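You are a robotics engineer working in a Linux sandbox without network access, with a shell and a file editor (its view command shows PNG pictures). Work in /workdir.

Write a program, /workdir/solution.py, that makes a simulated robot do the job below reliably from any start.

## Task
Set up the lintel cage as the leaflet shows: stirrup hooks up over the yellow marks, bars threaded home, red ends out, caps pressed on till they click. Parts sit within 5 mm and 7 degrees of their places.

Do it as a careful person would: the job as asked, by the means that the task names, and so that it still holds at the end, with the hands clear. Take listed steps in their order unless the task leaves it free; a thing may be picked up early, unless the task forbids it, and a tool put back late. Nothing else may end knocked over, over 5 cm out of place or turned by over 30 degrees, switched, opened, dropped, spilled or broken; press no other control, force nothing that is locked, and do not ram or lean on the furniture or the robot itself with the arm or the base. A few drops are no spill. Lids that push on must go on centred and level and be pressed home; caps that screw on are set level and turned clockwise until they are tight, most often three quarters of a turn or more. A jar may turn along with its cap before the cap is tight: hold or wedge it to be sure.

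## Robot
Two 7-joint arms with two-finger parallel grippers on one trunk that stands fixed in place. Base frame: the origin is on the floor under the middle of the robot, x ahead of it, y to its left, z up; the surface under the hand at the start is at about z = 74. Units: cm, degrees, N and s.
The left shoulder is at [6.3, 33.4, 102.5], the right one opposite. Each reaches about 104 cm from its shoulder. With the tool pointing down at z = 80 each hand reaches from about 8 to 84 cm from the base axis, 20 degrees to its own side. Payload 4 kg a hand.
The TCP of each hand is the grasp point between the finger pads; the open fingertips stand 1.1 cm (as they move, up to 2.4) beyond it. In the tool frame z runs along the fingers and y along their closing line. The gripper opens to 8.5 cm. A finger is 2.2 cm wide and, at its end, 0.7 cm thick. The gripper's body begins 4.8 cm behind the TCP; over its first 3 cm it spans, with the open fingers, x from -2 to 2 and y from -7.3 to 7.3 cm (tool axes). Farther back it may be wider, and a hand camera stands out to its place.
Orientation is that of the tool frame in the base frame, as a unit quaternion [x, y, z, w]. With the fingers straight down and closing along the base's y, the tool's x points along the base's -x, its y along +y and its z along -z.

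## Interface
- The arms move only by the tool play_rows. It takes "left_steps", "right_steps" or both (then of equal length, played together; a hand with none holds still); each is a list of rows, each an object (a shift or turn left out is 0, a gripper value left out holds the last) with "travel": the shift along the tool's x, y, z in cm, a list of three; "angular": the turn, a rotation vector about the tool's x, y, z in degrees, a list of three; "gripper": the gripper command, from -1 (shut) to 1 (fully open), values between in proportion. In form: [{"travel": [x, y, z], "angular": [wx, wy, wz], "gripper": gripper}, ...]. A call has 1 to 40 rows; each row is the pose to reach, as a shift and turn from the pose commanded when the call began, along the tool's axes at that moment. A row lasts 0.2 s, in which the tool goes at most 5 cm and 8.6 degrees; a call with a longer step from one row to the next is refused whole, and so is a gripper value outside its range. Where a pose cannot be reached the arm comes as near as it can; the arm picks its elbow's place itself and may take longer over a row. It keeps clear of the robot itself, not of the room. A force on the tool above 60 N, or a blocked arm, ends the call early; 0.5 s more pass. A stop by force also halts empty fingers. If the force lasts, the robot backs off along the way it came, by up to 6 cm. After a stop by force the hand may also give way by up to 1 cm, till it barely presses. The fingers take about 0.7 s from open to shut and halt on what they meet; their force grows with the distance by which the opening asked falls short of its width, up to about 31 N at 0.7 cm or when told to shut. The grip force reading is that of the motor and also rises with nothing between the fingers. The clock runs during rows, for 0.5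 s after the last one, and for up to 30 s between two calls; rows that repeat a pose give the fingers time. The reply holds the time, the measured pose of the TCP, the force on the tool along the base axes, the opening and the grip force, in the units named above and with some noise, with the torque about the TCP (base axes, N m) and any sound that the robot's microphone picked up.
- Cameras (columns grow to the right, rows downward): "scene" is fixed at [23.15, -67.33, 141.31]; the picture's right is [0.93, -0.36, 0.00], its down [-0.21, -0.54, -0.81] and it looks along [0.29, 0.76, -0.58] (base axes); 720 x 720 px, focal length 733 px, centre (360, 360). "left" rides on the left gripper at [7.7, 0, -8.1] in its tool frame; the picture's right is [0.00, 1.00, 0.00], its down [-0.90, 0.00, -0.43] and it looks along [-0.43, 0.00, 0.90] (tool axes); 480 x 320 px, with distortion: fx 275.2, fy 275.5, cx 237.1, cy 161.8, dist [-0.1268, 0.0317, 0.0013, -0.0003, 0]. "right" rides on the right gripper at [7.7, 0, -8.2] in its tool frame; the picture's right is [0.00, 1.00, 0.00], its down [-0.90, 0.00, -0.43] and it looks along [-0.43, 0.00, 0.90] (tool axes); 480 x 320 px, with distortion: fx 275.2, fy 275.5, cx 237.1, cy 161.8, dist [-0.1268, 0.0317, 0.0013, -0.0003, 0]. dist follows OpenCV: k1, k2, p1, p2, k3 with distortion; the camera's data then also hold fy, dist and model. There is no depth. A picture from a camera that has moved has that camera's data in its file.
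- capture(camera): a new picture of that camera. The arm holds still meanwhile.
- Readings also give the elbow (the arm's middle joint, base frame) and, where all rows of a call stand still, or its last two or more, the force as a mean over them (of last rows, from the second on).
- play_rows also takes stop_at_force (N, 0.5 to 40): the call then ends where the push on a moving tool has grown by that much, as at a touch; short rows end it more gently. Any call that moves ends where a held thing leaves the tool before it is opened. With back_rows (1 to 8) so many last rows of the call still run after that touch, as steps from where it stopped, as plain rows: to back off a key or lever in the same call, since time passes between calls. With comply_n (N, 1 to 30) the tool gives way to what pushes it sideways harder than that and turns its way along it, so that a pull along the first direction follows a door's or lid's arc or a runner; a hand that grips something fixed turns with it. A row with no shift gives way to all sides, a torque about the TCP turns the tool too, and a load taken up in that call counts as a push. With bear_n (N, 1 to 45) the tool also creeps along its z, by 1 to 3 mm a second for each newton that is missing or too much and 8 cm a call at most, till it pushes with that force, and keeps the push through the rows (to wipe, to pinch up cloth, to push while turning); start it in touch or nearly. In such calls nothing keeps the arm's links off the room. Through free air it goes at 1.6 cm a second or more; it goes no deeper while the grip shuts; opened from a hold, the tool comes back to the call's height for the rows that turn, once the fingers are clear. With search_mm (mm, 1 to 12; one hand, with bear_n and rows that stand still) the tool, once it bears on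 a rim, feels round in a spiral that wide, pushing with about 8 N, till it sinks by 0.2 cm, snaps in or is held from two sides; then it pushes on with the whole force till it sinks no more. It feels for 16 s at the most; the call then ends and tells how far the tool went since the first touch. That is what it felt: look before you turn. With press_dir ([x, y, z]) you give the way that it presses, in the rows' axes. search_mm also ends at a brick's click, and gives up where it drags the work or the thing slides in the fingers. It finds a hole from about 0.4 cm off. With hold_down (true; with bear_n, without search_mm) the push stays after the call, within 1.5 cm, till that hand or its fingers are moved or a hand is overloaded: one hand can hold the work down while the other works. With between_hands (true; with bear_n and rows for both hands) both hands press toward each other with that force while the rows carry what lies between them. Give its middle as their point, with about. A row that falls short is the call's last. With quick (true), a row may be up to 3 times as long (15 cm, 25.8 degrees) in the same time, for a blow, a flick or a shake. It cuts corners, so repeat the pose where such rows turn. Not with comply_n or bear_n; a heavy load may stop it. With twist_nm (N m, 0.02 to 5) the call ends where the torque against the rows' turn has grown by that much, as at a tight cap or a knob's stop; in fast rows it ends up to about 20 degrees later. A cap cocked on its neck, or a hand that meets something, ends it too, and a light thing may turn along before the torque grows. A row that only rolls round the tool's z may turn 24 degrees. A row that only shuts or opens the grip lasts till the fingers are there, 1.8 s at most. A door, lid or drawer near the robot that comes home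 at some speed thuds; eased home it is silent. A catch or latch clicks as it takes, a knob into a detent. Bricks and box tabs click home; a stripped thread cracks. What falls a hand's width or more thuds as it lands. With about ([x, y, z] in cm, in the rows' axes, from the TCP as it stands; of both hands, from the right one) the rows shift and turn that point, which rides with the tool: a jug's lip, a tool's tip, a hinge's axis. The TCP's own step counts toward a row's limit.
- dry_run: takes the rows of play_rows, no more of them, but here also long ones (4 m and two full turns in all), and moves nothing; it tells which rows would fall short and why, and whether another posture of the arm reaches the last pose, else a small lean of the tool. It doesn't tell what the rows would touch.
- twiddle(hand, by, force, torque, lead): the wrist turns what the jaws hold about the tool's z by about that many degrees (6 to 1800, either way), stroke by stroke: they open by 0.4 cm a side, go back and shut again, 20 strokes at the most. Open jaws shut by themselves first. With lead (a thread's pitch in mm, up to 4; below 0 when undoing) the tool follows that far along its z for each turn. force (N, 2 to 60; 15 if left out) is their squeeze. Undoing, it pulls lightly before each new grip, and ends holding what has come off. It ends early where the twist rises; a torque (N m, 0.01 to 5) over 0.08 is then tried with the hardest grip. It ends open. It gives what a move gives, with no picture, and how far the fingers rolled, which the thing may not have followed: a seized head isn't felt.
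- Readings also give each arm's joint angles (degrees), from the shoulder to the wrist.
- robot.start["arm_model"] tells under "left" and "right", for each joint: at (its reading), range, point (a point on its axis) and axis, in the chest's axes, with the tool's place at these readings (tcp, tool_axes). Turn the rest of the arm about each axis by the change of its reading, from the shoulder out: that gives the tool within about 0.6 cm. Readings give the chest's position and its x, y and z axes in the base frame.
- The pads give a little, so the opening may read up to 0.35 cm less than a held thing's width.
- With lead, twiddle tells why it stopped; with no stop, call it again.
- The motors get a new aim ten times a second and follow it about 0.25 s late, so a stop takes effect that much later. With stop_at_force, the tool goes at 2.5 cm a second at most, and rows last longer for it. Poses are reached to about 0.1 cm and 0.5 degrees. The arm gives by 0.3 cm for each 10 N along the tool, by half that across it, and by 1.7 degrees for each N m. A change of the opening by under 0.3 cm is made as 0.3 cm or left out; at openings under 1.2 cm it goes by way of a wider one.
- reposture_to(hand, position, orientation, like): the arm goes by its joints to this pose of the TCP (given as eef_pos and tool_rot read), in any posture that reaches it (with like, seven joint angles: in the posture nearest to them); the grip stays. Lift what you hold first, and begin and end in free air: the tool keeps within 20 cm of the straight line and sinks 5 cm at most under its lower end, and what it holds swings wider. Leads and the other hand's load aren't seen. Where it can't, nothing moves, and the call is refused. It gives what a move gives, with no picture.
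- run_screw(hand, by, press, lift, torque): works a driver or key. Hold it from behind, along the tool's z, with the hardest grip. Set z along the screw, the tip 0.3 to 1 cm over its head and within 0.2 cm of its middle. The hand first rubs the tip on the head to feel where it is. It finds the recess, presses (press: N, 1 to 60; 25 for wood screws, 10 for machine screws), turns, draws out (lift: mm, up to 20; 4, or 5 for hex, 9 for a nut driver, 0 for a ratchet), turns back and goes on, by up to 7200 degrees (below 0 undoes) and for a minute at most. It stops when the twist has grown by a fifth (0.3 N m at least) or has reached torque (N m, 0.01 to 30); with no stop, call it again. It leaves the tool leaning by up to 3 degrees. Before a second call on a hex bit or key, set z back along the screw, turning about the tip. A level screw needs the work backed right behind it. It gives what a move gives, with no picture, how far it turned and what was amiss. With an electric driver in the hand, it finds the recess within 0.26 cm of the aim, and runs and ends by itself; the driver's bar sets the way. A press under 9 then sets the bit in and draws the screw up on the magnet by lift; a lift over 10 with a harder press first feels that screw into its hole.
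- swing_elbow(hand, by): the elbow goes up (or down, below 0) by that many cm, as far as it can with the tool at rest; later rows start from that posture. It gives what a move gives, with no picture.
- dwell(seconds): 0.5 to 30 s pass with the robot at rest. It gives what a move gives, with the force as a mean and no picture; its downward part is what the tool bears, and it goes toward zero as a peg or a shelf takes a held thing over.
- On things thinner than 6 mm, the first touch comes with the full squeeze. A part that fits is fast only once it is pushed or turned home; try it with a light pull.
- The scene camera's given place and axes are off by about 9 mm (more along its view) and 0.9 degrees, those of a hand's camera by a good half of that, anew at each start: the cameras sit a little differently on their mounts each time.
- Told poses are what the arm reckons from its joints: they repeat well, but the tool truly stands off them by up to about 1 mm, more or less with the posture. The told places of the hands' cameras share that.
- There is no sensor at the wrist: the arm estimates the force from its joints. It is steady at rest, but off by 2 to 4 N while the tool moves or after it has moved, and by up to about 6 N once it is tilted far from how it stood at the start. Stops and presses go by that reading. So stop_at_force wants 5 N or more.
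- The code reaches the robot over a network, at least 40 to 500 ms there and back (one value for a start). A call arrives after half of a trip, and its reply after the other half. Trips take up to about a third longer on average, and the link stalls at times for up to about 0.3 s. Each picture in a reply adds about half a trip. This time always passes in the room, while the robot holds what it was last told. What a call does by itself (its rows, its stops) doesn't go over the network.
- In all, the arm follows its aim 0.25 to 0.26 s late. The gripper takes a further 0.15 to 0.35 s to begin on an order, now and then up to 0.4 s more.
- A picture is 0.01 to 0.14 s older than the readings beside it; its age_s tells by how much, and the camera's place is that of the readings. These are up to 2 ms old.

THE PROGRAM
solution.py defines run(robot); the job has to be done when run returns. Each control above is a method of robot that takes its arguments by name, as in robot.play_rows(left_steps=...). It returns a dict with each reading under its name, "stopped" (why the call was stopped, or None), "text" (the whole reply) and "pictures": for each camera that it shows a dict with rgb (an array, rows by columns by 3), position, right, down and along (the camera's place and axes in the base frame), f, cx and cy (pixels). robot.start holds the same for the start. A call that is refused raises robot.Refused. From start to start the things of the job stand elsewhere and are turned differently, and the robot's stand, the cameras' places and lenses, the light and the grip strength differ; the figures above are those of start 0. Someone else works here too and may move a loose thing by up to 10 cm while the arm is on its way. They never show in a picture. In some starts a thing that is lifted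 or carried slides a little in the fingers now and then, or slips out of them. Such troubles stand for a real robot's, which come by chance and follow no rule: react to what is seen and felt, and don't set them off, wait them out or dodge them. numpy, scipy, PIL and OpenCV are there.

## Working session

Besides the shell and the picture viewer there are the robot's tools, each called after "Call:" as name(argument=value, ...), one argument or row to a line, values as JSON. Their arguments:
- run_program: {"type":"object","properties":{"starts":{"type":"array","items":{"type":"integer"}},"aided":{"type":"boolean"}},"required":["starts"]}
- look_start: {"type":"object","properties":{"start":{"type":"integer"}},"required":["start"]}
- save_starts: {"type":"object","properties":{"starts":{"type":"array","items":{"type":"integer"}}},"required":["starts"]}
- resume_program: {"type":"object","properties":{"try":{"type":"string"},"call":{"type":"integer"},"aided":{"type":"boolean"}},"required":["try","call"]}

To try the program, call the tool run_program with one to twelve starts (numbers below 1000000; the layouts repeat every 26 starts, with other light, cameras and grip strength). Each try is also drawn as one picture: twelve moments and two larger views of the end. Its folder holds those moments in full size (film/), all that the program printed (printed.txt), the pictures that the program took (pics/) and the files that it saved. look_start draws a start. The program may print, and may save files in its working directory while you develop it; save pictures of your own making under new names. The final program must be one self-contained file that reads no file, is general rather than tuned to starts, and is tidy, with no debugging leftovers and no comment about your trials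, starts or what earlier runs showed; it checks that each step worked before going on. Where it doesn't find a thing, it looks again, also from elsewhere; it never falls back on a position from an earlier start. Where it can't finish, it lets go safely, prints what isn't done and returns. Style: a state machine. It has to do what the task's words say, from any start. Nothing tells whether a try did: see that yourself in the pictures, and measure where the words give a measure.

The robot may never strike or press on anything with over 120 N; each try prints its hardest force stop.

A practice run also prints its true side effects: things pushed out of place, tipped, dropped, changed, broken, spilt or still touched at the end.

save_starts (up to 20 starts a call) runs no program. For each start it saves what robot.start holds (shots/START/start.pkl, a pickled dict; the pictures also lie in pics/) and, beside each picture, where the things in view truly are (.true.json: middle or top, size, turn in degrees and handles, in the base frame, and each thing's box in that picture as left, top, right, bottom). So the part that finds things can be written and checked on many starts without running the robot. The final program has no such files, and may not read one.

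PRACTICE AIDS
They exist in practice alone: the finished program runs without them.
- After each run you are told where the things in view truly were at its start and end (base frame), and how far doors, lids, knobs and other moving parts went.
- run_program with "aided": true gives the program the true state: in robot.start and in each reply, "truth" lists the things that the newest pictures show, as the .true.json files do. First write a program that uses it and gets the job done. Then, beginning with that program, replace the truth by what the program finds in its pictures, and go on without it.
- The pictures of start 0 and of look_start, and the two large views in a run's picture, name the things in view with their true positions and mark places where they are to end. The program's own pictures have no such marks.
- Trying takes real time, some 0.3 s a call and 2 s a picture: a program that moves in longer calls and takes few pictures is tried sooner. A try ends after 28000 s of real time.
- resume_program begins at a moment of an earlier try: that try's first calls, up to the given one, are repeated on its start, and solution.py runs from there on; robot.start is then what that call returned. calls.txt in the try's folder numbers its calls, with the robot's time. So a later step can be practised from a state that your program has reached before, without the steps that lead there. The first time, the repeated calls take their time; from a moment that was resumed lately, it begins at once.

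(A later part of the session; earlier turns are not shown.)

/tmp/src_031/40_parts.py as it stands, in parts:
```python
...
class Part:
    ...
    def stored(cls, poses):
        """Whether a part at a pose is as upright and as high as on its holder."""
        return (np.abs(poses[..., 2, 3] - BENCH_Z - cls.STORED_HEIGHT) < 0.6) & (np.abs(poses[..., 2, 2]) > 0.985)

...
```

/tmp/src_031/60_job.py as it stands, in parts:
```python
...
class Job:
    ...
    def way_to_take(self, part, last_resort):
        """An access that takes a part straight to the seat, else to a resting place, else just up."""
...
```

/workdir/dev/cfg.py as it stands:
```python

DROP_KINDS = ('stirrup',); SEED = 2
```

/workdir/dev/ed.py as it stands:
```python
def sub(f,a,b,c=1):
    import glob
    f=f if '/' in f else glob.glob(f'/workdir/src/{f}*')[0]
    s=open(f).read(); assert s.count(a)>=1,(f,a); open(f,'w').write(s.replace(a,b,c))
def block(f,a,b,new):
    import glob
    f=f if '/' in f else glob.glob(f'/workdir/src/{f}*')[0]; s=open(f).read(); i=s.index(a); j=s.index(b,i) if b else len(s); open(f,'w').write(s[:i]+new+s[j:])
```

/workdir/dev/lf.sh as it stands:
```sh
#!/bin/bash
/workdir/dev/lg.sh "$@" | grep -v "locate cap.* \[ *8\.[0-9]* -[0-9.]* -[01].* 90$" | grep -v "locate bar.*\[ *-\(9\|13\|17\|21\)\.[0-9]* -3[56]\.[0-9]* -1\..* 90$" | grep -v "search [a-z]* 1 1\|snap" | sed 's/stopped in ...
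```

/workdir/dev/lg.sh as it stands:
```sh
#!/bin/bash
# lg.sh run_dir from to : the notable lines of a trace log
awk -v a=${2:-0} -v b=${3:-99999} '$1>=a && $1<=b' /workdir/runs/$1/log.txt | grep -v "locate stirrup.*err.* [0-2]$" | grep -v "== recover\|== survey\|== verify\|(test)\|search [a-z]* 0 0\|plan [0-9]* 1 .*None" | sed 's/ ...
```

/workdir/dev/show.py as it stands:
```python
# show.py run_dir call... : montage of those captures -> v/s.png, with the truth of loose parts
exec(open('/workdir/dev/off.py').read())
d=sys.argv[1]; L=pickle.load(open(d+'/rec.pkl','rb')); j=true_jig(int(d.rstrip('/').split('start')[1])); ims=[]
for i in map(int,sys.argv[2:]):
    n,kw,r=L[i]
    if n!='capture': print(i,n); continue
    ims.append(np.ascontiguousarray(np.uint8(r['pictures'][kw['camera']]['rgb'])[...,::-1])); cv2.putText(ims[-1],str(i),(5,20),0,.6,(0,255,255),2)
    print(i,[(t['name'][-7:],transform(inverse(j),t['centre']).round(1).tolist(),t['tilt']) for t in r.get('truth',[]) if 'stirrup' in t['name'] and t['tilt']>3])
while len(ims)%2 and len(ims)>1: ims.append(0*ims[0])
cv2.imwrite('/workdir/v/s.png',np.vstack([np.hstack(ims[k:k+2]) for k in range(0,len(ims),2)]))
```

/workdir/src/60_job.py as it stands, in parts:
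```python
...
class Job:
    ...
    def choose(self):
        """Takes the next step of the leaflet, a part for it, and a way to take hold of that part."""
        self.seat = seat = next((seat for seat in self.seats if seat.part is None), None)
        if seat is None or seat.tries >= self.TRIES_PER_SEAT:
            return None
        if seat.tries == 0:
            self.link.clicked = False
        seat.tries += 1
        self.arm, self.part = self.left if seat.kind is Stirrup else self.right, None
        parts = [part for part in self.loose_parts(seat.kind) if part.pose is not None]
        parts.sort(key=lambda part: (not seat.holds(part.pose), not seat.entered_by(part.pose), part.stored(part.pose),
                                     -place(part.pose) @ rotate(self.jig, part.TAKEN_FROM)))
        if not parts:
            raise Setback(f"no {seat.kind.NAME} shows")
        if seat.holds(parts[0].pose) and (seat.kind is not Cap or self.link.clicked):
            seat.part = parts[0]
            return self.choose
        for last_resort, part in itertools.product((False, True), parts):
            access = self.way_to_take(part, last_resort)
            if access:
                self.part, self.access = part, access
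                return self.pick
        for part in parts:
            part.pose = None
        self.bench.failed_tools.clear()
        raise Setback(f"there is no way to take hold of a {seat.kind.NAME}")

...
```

```bash
cd /workdir && cat src/30_jig.py src/45_find.py; python dev/sum.py 031_ | head -8; dev/build.sh dev/trace.py dev/drop.py dev/cfg.py dev/rec.py
```

```text
# ------------------------------------------------------------------------------ the jig

def mark_patches(side, y):
    """A slot's yellow marks on one side, on the bed and on the post: (middle, half, half, normal)."""
    return [(np.array([6.21 * side, y, 0.0]), 0.69 * X, 1.38 * Y, Z),
            (np.array([5.26 * side, y, 2.61]), 1.37 * Z, 0.9 * Y, side * X)]


def jig_outline():
    """The rims of the holes and of every place for a mark, with their faces' normals and middles."""
    rows = []
    for side, y in itertools.product((-1, 1), SLOT_Y):
        for middle, first, second, face in mark_patches(side, y):
            for out, along in ((first, second), (-first, second), (second, first), (-second, first)):
                rows += [(middle + out + share * along, unit(along), unit(out), YELLOW, face, middle)
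                         for share in (-0.6, -0.2, 0.2, 0.6)]
    for y, radius, face in ((PLATE_Y, 1.18, -Y), (-PLATE_Y, 0.57, Y), (ENTRY_Y, 1.08, -Y)):
        for x, z, angle in itertools.product(HOLE_X, HOLE_Z, np.arange(0, 360, 22.5)):
            out, middle = turn(angle * Y) @ X, np.array([x, y, z])
            rows.append((middle + radius * out, np.cross(out, Y), out, DARK, face, middle))
    *outline, faces, middles = (np.array(column) for column in zip(*rows))
    return Outline(*outline), faces, middles


def spot_jig(view):
    """The jig's rough pose from its two rows of blue posts, and how clearly they show (0 to 1)."""
    cell = 0.4
    xs, ys = np.arange(25, 100, cell), np.arange(-60, 85, cell)
    level = BENCH_Z + BED_HEIGHT
    grid = np.stack(np.broadcast_arrays(xs[:, None], ys, level + POST_HEIGHT - 0.6), axis=-1)
    logs = np.log(cv2.GaussianBlur(view.rgb, (0, 0), 1.5) + 10)
    seen = view.sees(grid.reshape(-1, 3)).reshape(grid.shape[:2])
    blue = np.where(seen, sample(logs[..., 2] - logs[..., 0], view.project(grid)[0]), np.nan)

    def at(image, offset):
        return np.roll(image, tuple(-np.round(offset[:2] / cell).astype(int)), axis=(0, 1))

    best = (0.0, None)
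    for yaw in np.arange(-40, 41, 2.0):
        rotation = turn(yaw * Z)
        beside = np.maximum(at(blue, 2.75 * rotation[:, 1]), at(blue, -2.75 * rotation[:, 1]))
        post = np.nan_to_num(np.clip((blue - beside - 0.15) / 0.6, 0, 1))
        post = cv2.GaussianBlur(cv2.dilate(post, np.ones((3, 3))), (0, 0), 1.0)
        score = np.mean([at(post, rotation @ (x, y, 0)) for x in (-4.45, 4.45) for y in SLOT_Y], axis=0)
        row, column = np.unravel_index(score.argmax(), score.shape)
        if score[row, column] > best[0]:
            best = (score[row, column], make_pose((xs[row], ys[column], level), rotation))
    return best


def calibrate(jig, views):
    """Fits the jig's pose and the cameras' mounts to the views. Gives the pose and each view's match."""
    outline, faces, middles = jig_outline()
    arms = list(dict.fromkeys(view.arm for view in views))
    spread = np.r_[3, 3, 0.03, 0.02, 0.02, 10, np.tile([0.5] * 3 + [0.6] * 3, len(arms))]
    values = np.concatenate([np.zeros(6)] + [arm.mount for arm in arms])
    shifts = np.mgrid[-21:22:1.5, -21:22:1.5].reshape(2, -1).T

    def match(view, pose, reach, slide):
        edges = outline.at(pose)
        facing = (unit(place(view.pose) - edges.points) * rotate(pose, faces)).sum(axis=1) > 0.3
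        index = np.flatnonzero(facing & view.sees(edges.points, [boxes_at(pose, JIG_BOXES)]))
        pixels, normals = view.normals(edges.only(index))
        layers, shift = edges.layers[index], np.zeros(2)
        if slide:
            contrast = view.contrast(pixels[:, None] + shifts, 2 * normals[:, None], layers)
            shift = shifts[np.clip(contrast, -20, 60).sum(axis=0).argmax()]
        inner = view.project(transform(pose, (outline.points[index] + middles[index]) / 2))[0]
        there = (layers == DARK) | (sample(view.layers[YELLOW], inner + shift) > 30)
        found, contrast = nearest_peaks(partial(view.contrast, layers=layers), pixels + shift, normals, reach)
        good = there & (contrast > 12)
        close = good & (np.linalg.norm(found - pixels, axis=1) < 1.2)
        return view, index[good], found[good], normals[good], close.sum() / max(there.sum(), 20)

    def misfit(values):
        points, errors = transform(nudged(jig, values[:6]), outline.points), []
        for view, index, found, normals, _ in matches:
            camera = nudged(view.told, values[6:].reshape(-1, 6)[arms.index(view.arm)])
            errors.append(((view.project(points[index], camera)[0] - found) * normals).sum(axis=1))
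        return np.concatenate(errors)

    for arm in arms:
        arm.tint = np.median([view.tint for view in views if view.arm is arm], axis=0)
    for stage, reach in enumerate((6, 5, 5, 3, 2, 2, 1.5)):
        matches = [match(view, nudged(jig, values[:6]), reach, stage < 2) for view in views]
        values = adjust(misfit, values, spread, max(0.4, reach / 3))
        for arm, mount in zip(arms, values[6:].reshape(-1, 6)):
            arm.mount = mount
    return nudged(jig, values[:6]), [share for *_, share in matches]


def marked_sides(jig, views):
    """For each slot the side of the jig (-1 or 1 along its x) that bears the yellow mark."""
    solids, sides = [boxes_at(jig, JIG_BOXES)], []
    for y in SLOT_Y:
        yellowness = []
        for side in (-1, 1):
            points = transform(jig, [middle + 0.1 * face + share * along for share in (-0.6, 0, 0.6)
                                     for middle, _, along, face in mark_patches(side, y)])
            values = [sample(view.layers[YELLOW], view.project(points)[0])[view.sees(points, solids)]
                      for view in views]
            yellowness.append(np.median(np.concatenate(values + [[0.0]])))
        if abs(yellowness[1] - yellowness[0]) < 15:
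            raise Setback("a yellow mark does not show")
        sides.append(1 if yellowness[1] > yellowness[0] else -1)
    return sides


# ------------------------------------------------------------------------ finding parts

def fit(kind, guess, views, solids, spread=(1, 1, 1, 20, 20, 20), reach=0.6, pivot=None):
    """Moves a part's outline onto the edges in the views.

    The guess may shift and turn about a pivot by about the spread. Gives the pose and the
    share of the visible outline that lies on edges.
    """
    pivot = guess if pivot is None else pivot
    local = inverse(pivot) @ guess
    if kind.stored(guess):
        solids = solids + [boxes_at(kind.on_holder(guess), kind.HOLDER)]

    def match(view, pose, reach):
        eye = transform(inverse(pose), place(view.pose))
        outline = kind.outline(eye)
        outline = outline.only(view.sees(transform(pose, outline.points)))
        framed = len(outline.points)
        outline = outline.only(view.sees(transform(pose, outline.points), solids))
        scale = view.focal[0] / np.linalg.norm(outline.points - eye, axis=1)
        pixels, normals = view.normals(outline.at(pose))
        found, strength = nearest_peaks(partial(kind.strength, view, outline, scale), pixels, normals,
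                                        np.clip(reach * scale, 2, 20))
        normals = normals / np.hypot(0.9, 0.08 * scale)[:, None]
        good = strength > 1
        close = good & (np.abs(((found - pixels) * normals).sum(axis=1)) < 1)
        return view, outline.points[good], found[good], normals[good], (close.sum(), len(close), framed)

    def misfit(values):
        pose = nudged(pivot, values) @ local
        return np.concatenate([((view.project(transform(pose, points))[0] - found) * normals).sum(axis=1)
                               for view, points, found, normals, _ in matches])

    values = np.zeros(6)
    for stage_reach in np.geomspace(reach, 0.15, int(3 + 4 * reach)):
        matches = [match(view, nudged(pivot, values) @ local, stage_reach) for view in views]
        values = adjust(misfit, values, np.divide(spread, 4), 4 * stage_reach)
    close, visible, framed = np.sum([counts for *_, counts in matches], axis=0)
    return squared(nudged(pivot, values) @ local), close / max(visible, 0.55 * framed, 25)


def silhouette(view, solids):
    """The pixels of a view that the solids cover."""
    covered = np.zeros(view.size[::-1], np.uint8)
    for frame, lows, highs in solids:
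        for low, high in zip(lows, highs):
            pixels, inside = view.project(surface((frame, [low], [high])))
            if inside.any():
                cv2.fillConvexPoly(covered, cv2.convexHull(np.int32(pixels[inside] + 0.5)), 1)
    return covered > 0


class Evidence:
    """Maps of where one kind of part shows in several views, with the known ones blanked out."""

    UNSEEN = 255

    def __init__(self, kind, views, known):
        self.views, self.maps = views, [np.uint8(kind.maps(view)) for view in views]
        for view, maps in zip(self.views, self.maps):
            maps[:, silhouette(view, [boxes_at(pose, kind.BOXES) for pose in known])] = 0
            maps[:, silhouette(view, view.hands)] = self.UNSEEN

    def at(self, points, layer=0, tangents=None, seen=None):
        """The mean of a map (0 to 1) over the views; tangents pick among maps for compass directions."""
        total, count = 0.0, 0.0
        for index, (view, maps) in enumerate(zip(self.views, self.maps)):
            pixels, inside = view.project(points)
            columns, rows = np.moveaxis(np.clip(pixels + 0.5, 0, view.size - 1).astype(int), -1, 0)
            layers = layer
            if tangents is not None:
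                layers = layer + (compass_index(view.project(points + 0.1 * tangents)[0] - pixels) + 4) % 8
            values = maps[layers, rows, columns]
            inside = (inside if seen is None else seen[index]) & (values != self.UNSEEN)
            total, count = total + values * inside, count + inside
        return total / 100 / np.maximum(count, 3)


def rough_poses(kind, evidence, centre, solids):
    """The poses around a point that the evidence favours, the best first."""
    across, up = np.arange(-28, 28, 0.4), np.arange(BENCH_Z + 0.3, BENCH_Z + 16, 0.4)
    points = np.stack(np.meshgrid(centre[0] + across, centre[1] + across, up), axis=-1).reshape(-1, 3)
    points = points[np.argsort(-evidence.at(points))[:16000]]
    seen = np.array([view.sees(points, solids) for view in evidence.views])
    likely = evidence.at(points, seen=seen) > 0.6
    if not likely.any():
        return []
    poses = kind.seeds(evidence, points[likely], seen[:, likely])

    def distinct(poses, count):
        shapes = axes(poses) * kind.EXTENT @ axes(poses).swapaxes(1, 2)
        marks = np.c_[place(poses), 0.7 * shapes.reshape(-1, 9)]
        order, kept = np.argsort(-kind.rate(evidence, poses)), []
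        while len(order) and len(kept) < count:
            kept.append(order[0])
            order = order[np.linalg.norm(marks[order] - marks[order[0]], axis=1) > 0.9]
        return poses[kept]

    for count, size in ((300, 0.5), (200, 0.4), (120, 0.3), (80, 0.25), (50, 0.2), (40, 0.15), (30, 0.1)):
        changes = size * RANDOM.normal(size=(30, 6)) * np.repeat((1, 60 / max(kind.EXTENT)), 3)
        changes[0] = 0.0
        tries = nudged(distinct(poses, count)[:, None], changes)
        ratings = kind.rate(evidence, tries.reshape(-1, 4, 4)).reshape(-1, len(changes))
        poses = tries[np.arange(len(tries)), ratings.argmax(axis=1)]
    bottoms = transform(poses, kind.outline(100 * (X + Y + Z)).points)[..., 2].min(axis=1)
    likely = (bottoms > BENCH_Z - 0.8) & (kind.rate(evidence, poses) > 0.45)
    return list(distinct(poses[likely], 14)) if likely.any() else []


def search(kind, count, views, centre, solids, known):
    """The poses of up to so many parts of a kind around a point, apart from the known ones."""
    found, candidates = [], []
    while len(found) < count:
        evidence, fresh = Evidence(kind, views, known + found), not candidates
        others = solids + [boxes_at(pose, kind.BOXES) for pose in found]
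        candidates = candidates or rough_poses(kind, evidence, centre, others)
        candidates.sort(key=lambda pose: -kind.rate(evidence, pose[None])[0])
        fits = [fit(kind, pose @ flip, views, others, reach=0.45) for pose in candidates[:2] for flip in kind.FLIPS]
        pose, share = max(fits, key=lambda result: result[1], default=(None, 0.0))
        if share > 0.6 and kind.rate(evidence, pose[None])[0] > 0.45:
            found.append(kind.plain(pose))
        elif fresh:
            break
        else:
            candidates = []
    return found


031_start106 ['0.59', (12, 0.89), 30, 16, 29, 15] laydowns 0
031_start108 ['0.91', (12, 0.89), 23, 17, 29, 22] laydowns 0
031_start109 ['0.86', (12, 0.9), 23, 31, 24, 16] laydowns 0
031_start110 ['0.85', (12, 0.92), 17, 23, 23, 23] laydowns 0
031_start111 ['0.9', (12, 0.88), 32, 16, 23, 23] laydowns 0
031_start115 ['0.75', (12, 0.87), 24, 23, 22, 23] laydowns 0
031_start117 ['0.77', (12, 0.88), 22, 25, 14, 15] laydowns 0
031_start121 ['0.96', (12, 0.92), 23, 23, 16, 23] laydowns 0
2060 /workdir/solution.py
```

Call:
run_program(
  starts=[112,113,114,116,118,119,120,122],
  aided=true,
)

```text
start 112: the program ran to its end; ended at 645 s after 312 calls; force stops 0; side effects: none; picture: runs/032_start112/film.png
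truly, at the start (base frame, cm): lintel stirrup middle [45.7, 40.9, 80.3], turned -94.0 degrees; lintel stirrup middle [45.3, 35.9, 80.3], turned -94.0 degrees; lintel stirrup middle [45.0, 30.9, 80.3], turned -94.0 degrees; lintel stirrup middle [44.6, 25.9, 80.3], turned -94.0 degrees; lintel stirrup middle [44.2, 20.9, 80.3], turned -94.0 degrees; red-ended bar middle [38.1, -7.6, 76.1], turned 176.0 degrees; red-ended bar middle [41.9, -7.9, 76.1], turned -4.0 degrees; red-ended bar middle [45.9, -8.2, 76.1], turned -4.0 degrees; red-ended bar middle [50.0, -8.5, 76.1], turned 176.0 degrees; mushroom cap middle [68.4, -2.9, 76.4], turned 171.0 degrees; mushroom cap middle [67.8, -10.6, 76.4], turned 171.0 degrees; mushroom cap middle [67.2, -18.4, 76.4], turned 171.0 degrees; mushroom cap middle [66.6, -26.2, 76.4], turned 171.0 degrees
truly, at the end (base frame, cm): lintel stirrup middle [63.1, 37.8, 83.0], turned -94.0 degrees; lintel stirrup middle [62.5, 32.1, 83.0], turned 86.0 degrees; lintel stirrup middle [62.2, 26.8, 83.0], turned -94.0 degrees; lintel stirrup middle [61.7, 21.1, 83.0], turned 86.0 degrees; lintel stirrup middle [61.3, 15.6, 83.0], turned -94.0 degrees; red-ended bar middle [38.1, -7.6, 76.1], turned 176.0 degrees; red-ended bar middle [41.9, -7.9, 76.1], turned -4.0 degrees; red-ended bar middle [45.9, -8.2, 76.1], turned -4.0 degrees; red-ended bar middle [50.0, -8.5, 76.1], turned 176.0 degrees; mushroom cap middle [68.4, -2.9, 76.4], turned 171.0 degrees; mushroom cap middle [67.8, -10.6, 76.4], turned 171.0 degrees; mushroom cap middle [67.2, -18.4, 76.4], turned 171.0 degrees; mushroom cap middle [66.6, -26.2, 76.4], turned 171.0 degrees
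312 Not done: lower far bar, lower near bar, lower far cap, lower near cap, upper far bar, upper near bar, upper far cap, upper near cap

start 113: the program ran to its end; ended at 1182 s after 565 calls; force stops 0; side effects: none; picture: runs/032_start113/film.png
truly, at the start (base frame, cm): lintel stirrup middle [46.5, 38.3, 80.3], turned -94.0 degrees; lintel stirrup middle [46.2, 33.4, 80.3], turned -94.0 degrees; lintel stirrup middle [45.8, 28.4, 80.3], turned -94.0 degrees; lintel stirrup middle [45.5, 23.4, 80.3], turned -94.0 degrees; lintel stirrup middle [45.1, 18.4, 80.3], turned -94.0 degrees; red-ended bar middle [39.2, -10.1, 76.1], turned 176.0 degrees; red-ended bar middle [43.0, -10.4, 76.1], turned -4.0 degrees; red-ended bar middle [47.0, -10.7, 76.1], turned -4.0 degrees; red-ended bar middle [51.1, -11.0, 76.1], turned 176.0 degrees; mushroom cap middle [69.5, -5.2, 76.4], turned 172.0 degrees; mushroom cap middle [69.0, -13.0, 76.4], turned 172.0 degrees; mushroom cap middle [68.4, -20.8, 76.4], turned 172.0 degrees; mushroom cap middle [67.9, -28.6, 76.4], turned 172.0 degrees
truly, at the end (base frame, cm): lintel stirrup middle [64.6, 31.1, 79.1], turned -153.0 degrees; lintel stirrup middle [46.6, 38.4, 80.3], turned -95.0 degrees; lintel stirrup middle [45.8, 28.4, 80.3], turned -94.0 degrees; lintel stirrup middle [45.5, 23.4, 80.3], turned -94.0 degrees; lintel stirrup middle [45.1, 18.4, 80.3], turned -94.0 degrees; red-ended bar middle [39.2, -10.1, 76.1], turned 176.0 degrees; red-ended bar middle [43.0, -10.4, 76.1], turned -4.0 degrees; red-ended bar middle [47.0, -10.7, 76.1], turned -4.0 degrees; red-ended bar middle [51.1, -11.0, 76.1], turned 176.0 degrees; mushroom cap middle [69.5, -5.2, 76.4], turned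 172.0 degrees; mushroom cap middle [69.0, -13.0, 76.4], turned 172.0 degrees; mushroom cap middle [68.4, -20.8, 76.4], turned 172.0 degrees; mushroom cap middle [67.9, -28.6, 76.4], turned 172.0 degrees
112 seat_stirrup: the stirrup does not go all the way down
120 seat_stirrup: the stirrup does not go all the way down
249 lay_down: the stirrup does not go all the way down
254 lay_down: the stirrup does not go all the way down
337 lay_down: the stirrup has shifted too far in the fingers
379 lay_down: the stirrup has shifted too far in the fingers
460 seat_stirrup: the stirrup does not go all the way down
465 seat_stirrup: the stirrup does not go all the way down
565 Not done: stirrup 5, stirrup 4, stirrup 3, stirrup 2, stirrup 1, lower far bar, lower near bar, lower far cap, lower near cap, upper far bar, upper near bar, upper far cap, upper near cap

start 114: the program ran to its end; ended at 1140 s after 447 calls; force stops 0; side effects: none; picture: runs/032_start114/film.png
truly, at the start (base frame, cm): lintel stirrup middle [39.9, 34.0, 80.3], turned -84.0 degrees; lintel stirrup middle [40.4, 29.0, 80.3], turned -84.0 degrees; lintel stirrup middle [41.0, 24.0, 80.3], turned -84.0 degrees; lintel stirrup middle [41.5, 19.1, 80.3], turned -84.0 degrees; lintel stirrup middle [42.1, 14.1, 80.3], turned -84.0 degrees; red-ended bar middle [41.3, -15.1, 76.1], turned -174.0 degrees; red-ended bar middle [45.1, -14.6, 76.1], turned 6.0 degrees; red-ended bar middle [49.1, -14.2, 76.1], turned 6.0 degrees; red-ended bar middle [53.3, -13.7, 76.1], turned -174.0 degrees; mushroom cap middle [70.3, -4.8, 76.4], turned -178.0 degrees; mushroom cap middle [71.2, -12.5, 76.4], turned -178.0 degrees; mushroom cap middle [72.0, -20.3, 76.4], turned -178.0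 degrees; mushroom cap middle [72.9, -28.0, 76.4], turned -178.0 degrees
truly, at the end (base frame, cm): lintel stirrup middle [57.5, 34.0, 83.0], turned -83.0 degrees; lintel stirrup middle [58.0, 28.6, 83.0], turned 97.0 degrees; lintel stirrup middle [58.8, 22.9, 83.0], turned -84.0 degrees; lintel stirrup middle [59.2, 17.5, 83.0], turned 97.0 degrees; lintel stirrup middle [59.9, 12.3, 83.0], turned -84.0 degrees; red-ended bar middle [41.3, -15.1, 76.1], turned -174.0 degrees; red-ended bar middle [45.1, -14.6, 76.1], turned 6.0 degrees; red-ended bar middle [49.1, -14.2, 76.1], turned 6.0 degrees; red-ended bar middle [53.3, -13.7, 76.1], turned -174.0 degrees; mushroom cap middle [70.3, -4.8, 76.4], turned -178.0 degrees; mushroom cap middle [71.2, -12.5, 76.4], turned -178.0 degrees; mushroom cap middle [72.0, -20.3, 76.4], turned -178.0 degrees; mushroom cap middle [72.9, -28.0, 76.4], turned -178.0 degrees
252 lift: the stirrup is caught on something
304 lay_down: the left arm cannot change its posture
304 lay_down: the left arm cannot change its posture
447 Not done: lower far bar, lower near bar, lower far cap, lower near cap, upper far bar, upper near bar, upper far cap, upper near cap

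start 116: the program ran to its end; ended at 896 s after 370 calls; force stops 0; side effects: none; picture: runs/032_start116/film.png
truly, at the start (base frame, cm): lintel stirrup middle [48.5, 42.6, 80.3], turned -92.0 degrees; lintel stirrup middle [48.3, 37.6, 80.3], turned -92.0 degrees; lintel stirrup middle [48.1, 32.6, 80.3], turned -92.0 degrees; lintel stirrup middle [48.0, 27.6, 80.3], turned -92.0 degrees; lintel stirrup middle [47.8, 22.6, 80.3], turned -92.0 degrees; red-ended bar middle [42.9, -6.2, 76.1], turned 178.0 degrees; red-ended bar middle [46.7, -6.3, 76.1], turned -2.0 degrees; red-ended bar middle [50.7, -6.4, 76.1], turned -2.0 degrees; red-ended bar middle [54.8, -6.6, 76.1], turned 178.0 degrees; mushroom cap middle [73.0, -0.2, 76.4], turned 174.0 degrees; mushroom cap middle [72.7, -8.0, 76.4], turned 174.0 degrees; mushroom cap middle [72.4, -15.8, 76.4], turned 174.0 degrees; mushroom cap middle [72.2, -23.6, 76.4], turned 174.0 degrees
truly, at the end (base frame, cm): lintel stirrup middle [66.0, 40.1, 83.0], turned -91.0 degrees; lintel stirrup middle [65.6, 34.5, 83.0], turned 88.0 degrees; lintel stirrup middle [65.6, 29.1, 83.0], turned -91.0 degrees; lintel stirrup middle [65.2, 23.4, 83.0], turned 88.0 degrees; lintel stirrup middle [65.2, 18.2, 83.0], turned -92.0 degrees; red-ended bar middle [42.9, -6.2, 76.1], turned 178.0 degrees; red-ended bar middle [46.7, -6.3, 76.1], turned -2.0 degrees; red-ended bar middle [50.7, -6.4, 76.1], turned -2.0 degrees; red-ended bar middle [54.8, -6.6, 76.1], turned 178.0 degrees; mushroom cap middle [73.0, -0.2, 76.4], turned 174.0 degrees; mushroom cap middle [72.7, -8.0, 76.4], turned 174.0 degrees; mushroom cap middle [72.4, -15.8, 76.4], turned 174.0 degrees; mushroom cap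 middle [72.2, -23.6, 76.4], turned 174.0 degrees
370 Not done: lower far bar, lower near bar, lower far cap, lower near cap, upper far bar, upper near bar, upper far cap, upper near cap

start 118: the program ran to its end; ended at 856 s after 395 calls; force stops 0; side effects: none; picture: runs/032_start118/film.png
truly, at the start (base frame, cm): lintel stirrup middle [46.8, 38.3, 80.3], turned -88.0 degrees; lintel stirrup middle [46.9, 33.3, 80.3], turned -88.0 degrees; lintel stirrup middle [47.1, 28.3, 80.3], turned -88.0 degrees; lintel stirrup middle [47.2, 23.3, 80.3], turned -88.0 degrees; lintel stirrup middle [47.3, 18.3, 80.3], turned -88.0 degrees; red-ended bar middle [44.2, -10.7, 76.1], turned -178.0 degrees; red-ended bar middle [48.0, -10.6, 76.1], turned 2.0 degrees; red-ended bar middle [52.0, -10.5, 76.1], turned 2.0 degrees; red-ended bar middle [56.2, -10.4, 76.1], turned -178.0 degrees; mushroom cap middle [73.9, -2.9, 76.4], turned 177.0 degrees; mushroom cap middle [74.1, -10.7, 76.4], turned 177.0 degrees; mushroom cap middle [74.3, -18.4, 76.4], turned 177.0 degrees; mushroom cap middle [74.6, -26.2, 76.4], turned 177.0 degrees
truly, at the end (base frame, cm): lintel stirrup middle [64.5, 36.7, 83.0], turned -88.0 degrees; lintel stirrup middle [64.5, 31.3, 83.0], turned 92.0 degrees; lintel stirrup middle [64.7, 25.7, 83.0], turned -88.0 degrees; lintel stirrup middle [64.8, 20.3, 83.0], turned 92.0 degrees; lintel stirrup middle [65.0, 14.9, 83.0], turned -89.0 degrees; red-ended bar middle [44.2, -10.7, 76.1], turned -178.0 degrees; red-ended bar middle [48.0, -10.6, 76.1], turned 2.0 degrees; red-ended bar middle [52.0, -10.5, 76.1], turned 2.0 degrees; red-ended bar middle [56.2, -10.4, 76.1], turned -178.0 degrees; mushroom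 cap middle [73.9, -2.9, 76.4], turned 177.0 degrees; mushroom cap middle [74.1, -10.7, 76.4], turned 177.0 degrees; mushroom cap middle [74.3, -18.4, 76.4], turned 177.0 degrees; mushroom cap middle [74.6, -26.2, 76.4], turned 177.0 degrees
395 Not done: lower far bar, lower near bar, lower far cap, lower near cap, upper far bar, upper near bar, upper far cap, upper near cap

start 119: the program ran to its end; ended at 2243 s after 957 calls; force stops 0; side effects: none; picture: runs/032_start119/film.png
truly, at the start (base frame, cm): lintel stirrup middle [42.2, 34.5, 80.3], turned -91.0 degrees; lintel stirrup middle [42.1, 29.5, 80.3], turned -91.0 degrees; lintel stirrup middle [42.1, 24.5, 80.3], turned -91.0 degrees; lintel stirrup middle [42.0, 19.5, 80.3], turned -91.0 degrees; lintel stirrup middle [42.0, 14.5, 80.3], turned -91.0 degrees; red-ended bar middle [37.7, -14.3, 76.1], turned 179.0 degrees; red-ended bar middle [41.5, -14.3, 76.1], turned -1.0 degrees; red-ended bar middle [45.5, -14.4, 76.1], turned -1.0 degrees; red-ended bar middle [49.7, -14.4, 76.1], turned 179.0 degrees; mushroom cap middle [67.7, -7.6, 76.4], turned 175.0 degrees; mushroom cap middle [67.6, -15.4, 76.4], turned 175.0 degrees; mushroom cap middle [67.5, -23.2, 76.4], turned 175.0 degrees; mushroom cap middle [67.4, -31.0, 76.4], turned 175.0 degrees
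truly, at the end (base frame, cm): lintel stirrup middle [59.7, 32.4, 83.0], turned -90.0 degrees; lintel stirrup middle [59.6, 27.1, 83.0], turned 89.0 degrees; lintel stirrup middle [59.6, 21.5, 83.0], turned -91.0 degrees; lintel stirrup middle [59.5, 10.6, 83.0], turned -91.0 degrees; lintel stirrup middle [59.4, 15.8, 83.0], turned 89.0 degrees; red-ended bar middle [37.7, -14.3, 76.1], turned 179.0 degrees; red-ended bar middle [41.5, -14.3, 76.1], turned -1.0 degrees; red-ended bar middle [45.5, -14.4, 76.1], turned -1.0 degrees; red-ended bar middle [49.7, -14.4, 76.1], turned 179.0 degrees; mushroom cap middle [67.7, -7.6, 76.4], turned 175.0 degrees; mushroom cap middle [67.6, -15.4, 76.4], turned 175.0 degrees; mushroom cap middle [67.5, -23.2, 76.4], turned 175.0 degrees; mushroom cap middle [67.4, -31.0, 76.4], turned 175.0 degrees
203 seat_stirrup: the left arm cannot change its posture
207 seat_stirrup: the left arm cannot change its posture
439 lift: the stirrup is caught on something
474 lift: the stirrup is caught on something
679 lift: the stirrup is caught on something
696 pick: the left arm cannot change its posture
728 lift: the stirrup is caught on something
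766 lift: the stirrup is not in the fingers
803 lift: the stirrup is caught on something
839 lift: the stirrup is caught on something
906 lay_down: the stirrup has shifted too far in the fingers
957 Not done: lower far bar, lower near bar, lower far cap, lower near cap, upper far bar, upper near bar, upper far cap, upper near cap

start 120: the program ran to its end; ended at 3416 s after 1232 calls; force stops 0; side effects: lintel link4 on the floor; picture: runs/032_start120/film.png
truly, at the start (base frame, cm): lintel stirrup middle [44.7, 36.5, 80.3], turned -93.0 degrees; lintel stirrup middle [44.4, 31.5, 80.3], turned -93.0 degrees; lintel stirrup middle [44.2, 26.5, 80.3], turned -93.0 degrees; lintel stirrup middle [44.0, 21.5, 80.3], turned -93.0 degrees; lintel stirrup middle [43.7, 16.5, 80.3], turned -93.0 degrees; red-ended bar middle [38.5, -12.1, 76.1], turned 177.0 degrees; red-ended bar middle [42.3, -12.3, 76.1], turned -3.0 degrees; red-ended bar middle [46.3, -12.5, 76.1], turned -3.0 degrees; red-ended bar middle [50.4, -12.7, 76.1], turned 177.0 degrees; mushroom cap middle [68.7, -6.5, 76.4], turned 173.0 degrees; mushroom cap middle [68.3, -14.3, 76.4], turned 173.0 degrees; mushroom cap middle [67.9, -22.1, 76.4], turned 173.0 degrees; mushroom cap middle [67.6, -29.9, 76.4], turned 173.0 degrees
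truly, at the end (base frame, cm): lintel stirrup middle [62.1, 33.7, 83.0], turned -92.0 degrees; lintel stirrup middle [61.6, 22.8, 83.0], turned -92.0 degrees; lintel stirrup middle [61.7, 28.4, 83.0], turned 87.0 degrees; lintel stirrup middle [61.2, 17.2, 83.0], turned 88.0 degrees; red-ended bar middle [38.5, -12.1, 76.1], turned 177.0 degrees; red-ended bar middle [42.3, -12.3, 76.1], turned -3.0 degrees; red-ended bar middle [46.3, -12.5, 76.1], turned -3.0 degrees; red-ended bar middle [50.4, -12.7, 76.1], turned 177.0 degrees; mushroom cap middle [68.7, -6.5, 76.4], turned 173.0 degrees; mushroom cap middle [68.3, -14.3, 76.4], turned 173.0 degrees; mushroom cap middle [67.9, -22.1, 76.4], turned 173.0 degrees; mushroom cap middle [67.6, -29.9, 76.4], turned 173.0 degrees
291 pick: the left arm cannot change its posture
450 choose: no stirrup shows
522 pick: the stirrup is no longer where it was
608 pick: the stirrup is no longer where it was
710 choose: no stirrup shows
796 choose: no stirrup shows
955 pick: the stirrup is no longer where it was
1057 choose: no stirrup shows
1143 choose: no stirrup shows
1232 Not done: stirrup 1, lower far bar, lower near bar, lower far cap, lower near cap, upper far bar, upper near bar, upper far cap, upper near cap

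start 122: the program ran to its end; ended at 973 s after 412 calls; force stops 0; side effects: none; picture: runs/032_start122/film.png
truly, at the start (base frame, cm): lintel stirrup middle [51.4, 30.1, 80.3], turned -96.0 degrees; lintel stirrup middle [50.9, 25.1, 80.3], turned -96.0 degrees; lintel stirrup middle [50.4, 20.2, 80.3], turned -96.0 degrees; lintel stirrup middle [49.8, 15.2, 80.3], turned -96.0 degrees; lintel stirrup middle [49.3, 10.2, 80.3], turned -96.0 degrees; red-ended bar middle [42.4, -18.1, 76.1], turned 174.0 degrees; red-ended bar middle [46.2, -18.5, 76.1], turned -6.0 degrees; red-ended bar middle [50.2, -18.9, 76.1], turned -6.0 degrees; red-ended bar middle [54.3, -19.4, 76.1], turned 174.0 degrees; mushroom cap middle [72.9, -14.2, 76.4], turned 170.0 degrees; mushroom cap middle [72.1, -22.0, 76.4], turned 170.0 degrees; mushroom cap middle [71.3, -29.7, 76.4], turned 170.0 degrees; mushroom cap middle [70.4, -37.5, 76.4], turned 170.0 degrees
truly, at the end (base frame, cm): lintel stirrup middle [67.9, 21.0, 83.0], turned 85.0 degrees; lintel stirrup middle [68.6, 26.5, 83.0], turned -96.0 degrees; lintel stirrup middle [67.5, 15.6, 83.0], turned -96.0 degrees; lintel stirrup middle [66.8, 9.9, 83.0], turned 85.0 degrees; lintel stirrup middle [66.4, 4.4, 83.0], turned -96.0 degrees; red-ended bar middle [42.4, -18.1, 76.1], turned 174.0 degrees; red-ended bar middle [46.2, -18.5, 76.1], turned -6.0 degrees; red-ended bar middle [50.2, -18.9, 76.1], turned -6.0 degrees; red-ended bar middle [54.3, -19.4, 76.1], turned 174.0 degrees; mushroom cap middle [72.9, -14.2, 76.4], turned 170.0 degrees; mushroom cap middle [72.1, -22.0, 76.4], turned 170.0 degrees; mushroom cap middle [71.3, -29.7, 76.4], turned 170.0 degrees; mushroom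 cap middle [70.4, -37.5, 76.4], turned 170.0 degrees
412 Not done: lower far bar, lower near bar, lower far cap, lower near cap, upper far bar, upper near bar, upper far cap, upper near cap
```

```bash
cd /workdir && awk '$1>=60 && $1<=260' runs/032_start113/log.txt | grep -v "locate stirrup.*err.* [0-4]$" | grep -v "== recover\|== survey\|search [a-z]* 0 0" | sed 's/array//g; s/moved \[[^]]*\]//; s/  */ /g; s/ t [0-9.]* cpu [0-9]*//' | cut -c1-130 | head -60; python dev/show.py runs/032_start113 $(awk '$4=="capture" && $1>72 && $1<92 {print $1}' runs/032_start113/calls.txt | head -4) | tail -1
```

```text
62 search stirrup 5 5 views 6
62 == pick stirrup 5
67 == seat_stirrup stirrup 5
74 load [0.86] 1 change [-0.06 -0.05 0.09 -0.06 0.51 -0.43] err [ 0.12 0.01 -0.06] 1
76 DROPPED stirrup [-0.03 10.97 11.99 -0.18 0.16 0.07]
76 PRINT seat_stirrup: the held thing left the tool (test)
94 search stirrup 1 1 views 6
94 locate stirrup [0.81] [ 1.1 6.97 1.54 21.87 -102.16 -95.51] err [ 0.15 0.06 -0.08] 88
94 plan 10 1 cpu 0.0 None
94 plan 7610 3 cpu 9.0 None
94 == pick stirrup 5
100 == seat_stirrup stirrup 5
107 load [0.78] 1 change [ 0.1 -0.03 0.03 -0.23 -0.66 -0.54] err [ 0.14 0.08 -0.07] 1
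109 ! stopped in row 13 (left hand): the force on the tool changed None F [ 0.9 -1.8 0.4]
112 PRINT seat_stirrup: the stirrup does not go all the way down
112 == seat_stirrup stirrup 5
114 load [0.81] 1 change [-0.36 -0.01 0.2 0.14 3.6 0.33] err [ 0.08 0.02 -0.05] 3
117 load [0.79] 1 change [ 0.06 -0.02 -0.07 0.02 -0.09 0.12] err [ 0.08 0.02 -0.09] 1
119 ! stopped in row 12 (left hand): the force on the tool changed None F [ 1.5 -0.6 -1. ]
120 PRINT seat_stirrup: the stirrup does not go all the way down
120 == seat_stirrup stirrup 5
122 load [0.75] 1 change [-0.12 0.07 0.11 1.02 1.01 0.28] err [ 0.05 -0.04 -0.02] 1
124 ! stopped in row 12 (left hand): the force on the tool changed None F [ 0.1 -0.9 -1.6]
127 PRINT seat_stirrup: the stirrup does not go all the way down
127 == lay_down stirrup 5
132 load [0.82] 1 change [-0.28 0.11 -0.09 1.03 3.51 -0.74] err [ 0.14 0.04 -0.2 ] 3
135 load [0.83] 1 change [-0.04 0.03 0.15 -0. -0.36 0.35] err [ 0.11 0.04 -0.05] 0
137 let go [-17.58 12.91 2.8 0.16 0.09 -0.21] F [-0.81 -1.26 0.5 ] err [ 0.04 0. -0.13] 0
155 locate stirrup [0.75] [ 1.06 6.94 1.57 21.79 -101.69 -95.94] err [ 0.11 0.03 -0.06] 88
155 search stirrup 1 1 views 6
155 plan 10 1 cpu 0.0 None
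155 plan 7610 3 cpu 8.7 None
155 == pick stirrup 5
161 == seat_stirrup stirrup 5
166 load [0.74] 1 change [ 0.09 0.04 -0.1 0.12 -0.48 -0.32] err [ 0.11 0.2 -0.13] 1
168 ! stopped in row 12 (left hand): the force on the tool changed None F [ 0.7 -1.9 -0.9]
169 PRINT seat_stirrup: the stirrup does not go all the way down
169 == seat_stirrup stirrup 5
171 load [0.77] 1 change [-0.02 -0.04 0.18 0.27 1.07 0.36] err [0.08 0.08 0. ] 1
173 ! stopped in row 12 (left hand): the force on the tool changed None F [ 0.3 -1.1 -0.3]
174 PRINT seat_stirrup: the stirrup does not go all the way down
174 == seat_stirrup stirrup 5
176 load [0.81] 1 change [-0.01 -0.01 0.01 0.15 0.27 0.41] err [ 0.1 0.04 -0.1 ] 0
178 ! stopped in row 12 (left hand): the force on the tool changed None F [ 1.3 -2.2 -0.1]
179 PRINT seat_stirrup: the stirrup does not go all the way down
179 == lay_down stirrup 5
186 load [0.8] 1 change [ 0.03 -0.04 -0.02 -0.03 -0.5 0.08] err [ 0.04 0. -0.09] 1
188 let go [-17.42 7.87 2.76 -0.06 0.01 0. ] F [-0.39 -0.13 -1.3 ] err [ 0.15 -0.03 -0.07] 0
206 locate stirrup [0.74] [ 1.14 6.97 1.54 21.67 -101.86 -95.89] err [ 0.19 0.05 -0.09] 88
206 search stirrup 1 1 views 6
206 plan 10 1 cpu 0.0 None
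206 plan 7610 3 cpu 9.9 None
206 == pick stirrup 5
212 == seat_stirrup stirrup 5
219 load [0.82] 1 change [ 0.22 -0.08 -0.02 -0.42 -3.53 -0.29] err [ 0.1 0.03 -0.05] 5
224 load [0.84] 1 change [ 0.02 -0.06 0.01 0.09 -0.45 0.24] err [ 0.12 -0.03 -0.06] 1
226 ! stopped in row 12 (left hand): the force on the tool changed None F [ 0.1 -0.4 0.1]
227 PRINT seat_stirrup: the stirrup does not go all the way down
227 == seat_stirrup stirrup 5
229 load [0.8] 1 change [ 0.06 0.04 -0. 0.25 0.22 0.07] err [ 0.14 -0.04 -0.1 ] 1
86 [('stirrup', [1.0, 7.0, 1.6], 88)]
```

View /workdir/v/s.png

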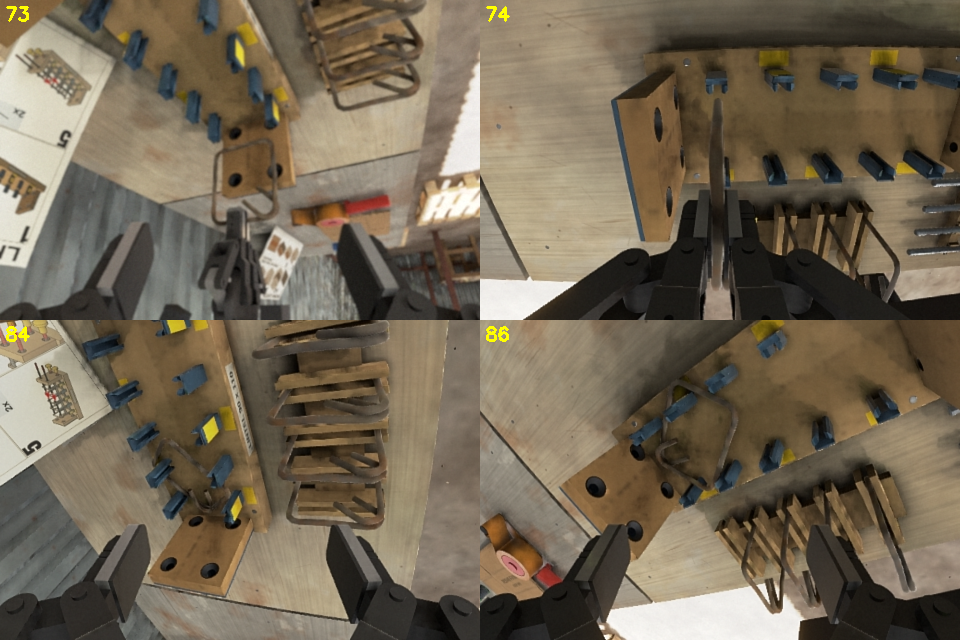

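```bash
cd /workdir && python - <<'EOF'
exec(open('dev/ed.py').read())
sub('60','''        for last_resort, part in itertools.product((False, True), parts):
            access = self.way_to_take(part, last_resort)
            if access:
                self.part, self.access = part, access
                return self.pick
''','''        for _, alike in itertools.groupby(parts, key=lambda part: part.stored(part.pose)):
            for last_resort, part in itertools.product((False, True), alike):
                access = self.way_to_take(part, last_resort)
                if access:
                    self.part, self.access = part, access
                    return self.pick
''')
sub('60','''        """Takes the next step of the leaflet, a part for it, and a way to take hold of that part."""''','''        """Takes the leaflet's next step, a part for it (strayed ones first) and a way to take hold of that."""''')
EOF
dev/lf.sh 032_start119 400 520 | grep -v "== " | cut -c1-120; echo; dev/lf.sh 032_start119 560 880 | grep -v "== \|! stopped\|let go" | cut -c1-120
```

```text
402 load [0.8] 1 change [ 0.07 -0.02 0.04 0.36 -0.35 -0.2 ] err [ 0.15 0.1 -0.02] 1
405 DROPPED stirrup [ 0.03 0.01 10.02 -0.07 -0.1 0.21]
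423 locate stirrup [0.78] [ -0.67 -0.03 6.96 1.18 -12.12 -1.33] err [0.04 0. 0. ] 12
426 locate stirrup [0.73] [ -0.67 -0.03 6.96 1.58 -12.18 -0.22] err [0.03 0.01 0. ] 12
430 ! stopped in row 6 (left hand): the force on the tool changed None F [ 1.6 -2.4 0.4]
432 ! stopped in row 6 (left hand): the force on the tool changed None F [-0.1 -2.1 1.6]
434 ! stopped in row 7 (left hand): the force on the tool changed None F [0.3 1.2 0.7]
436 ! stopped in row 5 (left hand): the force on the tool changed None F [-0.9 -1. 2.7]
437 let go [ -0.72 0. 7.1 1.92 -11.96 -0.19] F [ 3.52 -1.25 1.3 ] err [-0.02 0.04 -0.06] 12
439 PRINT lift: the stirrup is caught on something
457 locate stirrup [0.75] [ -0.69 -0.02 7. 1.2 -12.55 -0.55] err [0.01 0.02 0.04] 13
459 locate stirrup [0.71] [ -0.84 -0.02 6.96 1.39 -12.68 -0.97] err [-0.14 0.01 -0. ] 13
463 ! stopped in row 7 (left hand): the force on the tool changed None F [ 0.1 -1.3 -0.2]
465 ! stopped in row 6 (left hand): the force on the tool changed None F [ 2.3 -0.7 0.3]
467 ! stopped in row 6 (left hand): the force on the tool changed None F [ 0.5 -3.3 1. ]
469 ! stopped in row 6 (left hand): the force on the tool changed None F [1.7 0.8 0.1]
470 let go [ -0.58 -0.14 7.12 0.55 -12.97 -1.06] F [-0.06 -2.7 0.2 ] err [ 0.12 -0.11 -0.13] 10
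474 PRINT lift: the stirrup is caught on something
492 locate stirrup [0.79] [ -0.63 -0. 6.9 1.09 -11.13 -0.9 ] err [ 0.08 0.03 -0.05] 11
495 locate stirrup [0.75] [ -0.61 0.01 6.91 1.72 -11.16 -0.41] err [ 0.09 0.05 -0.05] 11
499 ! stopped in row 7 (left hand): the force on the tool changed None F [ 1.8 -4.1 1.6]
501 ! stopped in row 6 (left hand): the force on the tool changed None F [-0.4 -2. 0.7]
503 ! stopped in row 9 (left hand): the force on the tool changed None F [-0.5 0.3 2. ]
505 ! stopped in row 6 (left hand): the force on the tool changed None F [-0.2 2. 1. ]
506 let go [-0.99 -0.1 6.97 0.34 -9.86 0.16] F [-1.16 -2.72 1.1 ] err [-0.18 -0.06 -0.09] 13
510 PRINT lift: the stirrup is caught on something

560 locate stirrup [0.81] [ -0.84 -0.15 7.22 2.5 -16.02 -0.21] err [ 0.06 -0.01 -0.04] 16
562 locate stirrup [0.74] [ -0.98 -0.22 7.17 1.76 -16.24 -0.5 ] err [-0.08 -0.08 -0.09] 16
575 load [0.82] 16 change [-1.94 0.91 1.39 10.45 24.79 -2.09] err [ 0.08 -0.01 0.08] 16
581 load [0.83] 1 change [-0.03 -0.04 -0.07 -0.2 -0.29 -0.21] err [ 0.05 -0. 0.05] 1
595 DROPPED stirrup [ -2.72 -3.97 11.9 0.34 0.43 151.47]
612 locate stirrup [0.8] [ -0.01 5.66 5.49 -0.18 4.52 179.72] err [ 0.07 -0.01 0.03] 3
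612 locate stirrup [0.7] [-10.28 5.14 -1.24 -33.16 111.08 113.27] err [ 0.1 0. -0. ] 90
612 plan 7610 9 cpu 6.3 None
625 load [0.77] 1 change [-0.14 -0.14 -0.07 -0.91 0.01 -0.11] err [ 0.14 0.21 -0.11] 0
631 plan 7610 11 cpu 7.3 None
631 plan 7610 11 cpu 7.6 None
631 plan 7610 0 cpu 6.3 [5.85 0.29 2.8 ] [-1.77 2.26 -4.6 ] [ 0.07 -0.23 -0.97]
635 locate stirrup [0.81] [-10.28 5.15 -1.2 -33.13 111.11 113.22] err [0.09 0.01 0.04] 90
640 DROPPED stirrup [ -9.42 5.12 0.94 -49.12 98.7 99.55]
662 locate stirrup [0.73] [ -0.03 5.62 5.46 0.05 4.95 179.21] err [ 0.06 -0.05 -0. ] 3
662 locate stirrup [0.7] [-10.28 5.21 -1.23 -33.08 111.96 114.07] err [-0.01 -0.03 -0.09] 90
662 plan 7610 11 cpu 7.2 None
662 plan 7610 11 cpu 7.3 None
662 plan 7610 0 cpu 6.4 [4.43 1.27 1.5 ] [ 0.83 1.39 -5.57] [ 0.03 0.24 -0.97]
664 locate stirrup [0.8] [-10.3 5.19 -1.16 -33.62 112.09 113.82] err [-0.03 -0.05 -0.02] 90
679 PRINT lift: the stirrup is caught on something
696 locate stirrup [0.71] [ 0.01 5.64 5.45 0.25 4.57 179.2 ] err [ 0.09 -0.03 -0.01] 3
696 locate stirrup [0.72] [-10.18 5.14 -1.22 -35.49 113.33 113.52] err [-0.01 0. -0.08] 91
696 plan 7610 11 cpu 6.7 None
696 plan 7610 11 cpu 6.6 None
696 plan 7610 0 cpu 6.0 [4.68 1.24 2.8 ] [ 0.83 1.39 -4.83] [ 0.07 -0.25 -0.96]
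696 PRINT pick: the left arm cannot change its posture
711 locate stirrup [0.74] [ -0.04 5.63 5.46 0.29 4.8 179.66] err [ 0.04 -0.05 0. ] 3
711 locate stirrup [0.74] [-10.18 5.12 -1.15 -35.48 113.64 113.69] err [-0. -0.02 -0.01] 91
711 plan 7610 11 cpu 7.7 None
711 plan 7610 11 cpu 7.4 None
711 plan 7610 0 cpu 6.5 [4.71 0.99 2.2 ] [ 0.9 1.87 -5.7 ] [ 0.02 0.21 -0.98]
713 locate stirrup [0.79] [-10.17 5.14 -1.13 -35.46 113.22 113.88] err [ 0.01 -0. 0.01] 91
728 PRINT lift: the stirrup is caught on something
747 locate stirrup [0.72] [ -0.02 5.61 5.48 0.79 5.12 179.58] err [ 0.06 -0.06 0.02] 3
747 locate stirrup [0.74] [-10.17 4.96 -1.19 -35.94 112.75 113.65] err [ 0.01 0.02 -0.05] 91
747 plan 7610 11 cpu 7.1 None
747 plan 7610 11 cpu 7.2 None
747 plan 7610 0 cpu 6.2 [5.72 0.33 2.8 ] [-1.77 2.34 -5.2 ] [ 0.07 -0.01 -1. ]
751 locate stirrup [0.79] [-10.18 4.99 -1.11 -35.49 112.17 114.16] err [-0.01 0.05 0.03] 91
766 PRINT lift: the stirrup is not in the fingers
786 locate stirrup [0.76] [ -0.03 5.64 5.44 -0.39 4.64 179.58] err [ 0.05 -0.03 -0.02] 3
786 locate stirrup [0.67] [-10.37 6.02 -1.3 -30.84 109.93 112.53] err [ 0.02 -0.02 -0.16] 89
786 plan 7610 11 cpu 8.2 None
786 plan 7610 11 cpu 8.0 None
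786 plan 7610 0 cpu 6.9 [4.29 1.51 2.2 ] [-1.5 1.88 -5.7 ] [ 0.47 0.28 -0.84]
788 locate stirrup [0.82] [-10.36 6.06 -1.26 -30.39 109.98 112.34] err [ 0.02 0.02 -0.12] 89
803 PRINT lift: the stirrup is caught on something
822 locate stirrup [0.75] [ -0.03 5.64 5.44 0.67 4.39 179.29] err [ 0.05 -0.04 -0.02] 3
822 locate stirrup [0.71] [-10.37 6.1 -1.27 -31.77 111.14 112.79] err [ 0.02 -0.04 -0.03] 89
822 plan 7610 11 cpu 7.9 None
822 plan 7610 11 cpu 8.1 None
822 plan 7610 0 cpu 7.0 [4.05 1.68 1.5 ] [-1.5 1.64 -5.64] [ 0.46 0.28 -0.84]
824 locate stirrup [0.81] [-10.39 6.09 -1.33 -31.71 111.12 113.5 ] err [ 0. -0.05 -0.09] 89
839 PRINT lift: the stirrup is caught on something
855 locate stirrup [0.66] [ -0.04 5.62 5.45 1.03 5. 179.32] err [ 0.04 -0.05 -0.01] 3
855 locate stirrup [0.7] [-10.46 5.61 -1.23 -30.88 109.88 111.07] err [ 0.02 -0.02 -0.1 ] 90
855 plan 7610 11 cpu 9.1 None
855 plan 7610 11 cpu 9.1 None
855 plan 7610 0 cpu 7.7 [5.08 0.42 2.8 ] [-1.89 2.11 -5.77] [ 0.08 0.24 -0.97]
857 locate stirrup [0.86] [-10.49 5.64 -1.21 -30.51 110.12 111.53] err [-0.01 -0. -0.08] 90
864 load [0.92] 1 change [-0.04 -0.32 -0.03 3.45 -0. -4.6 ] err [-0.05 -0.03 0.08] 92
```

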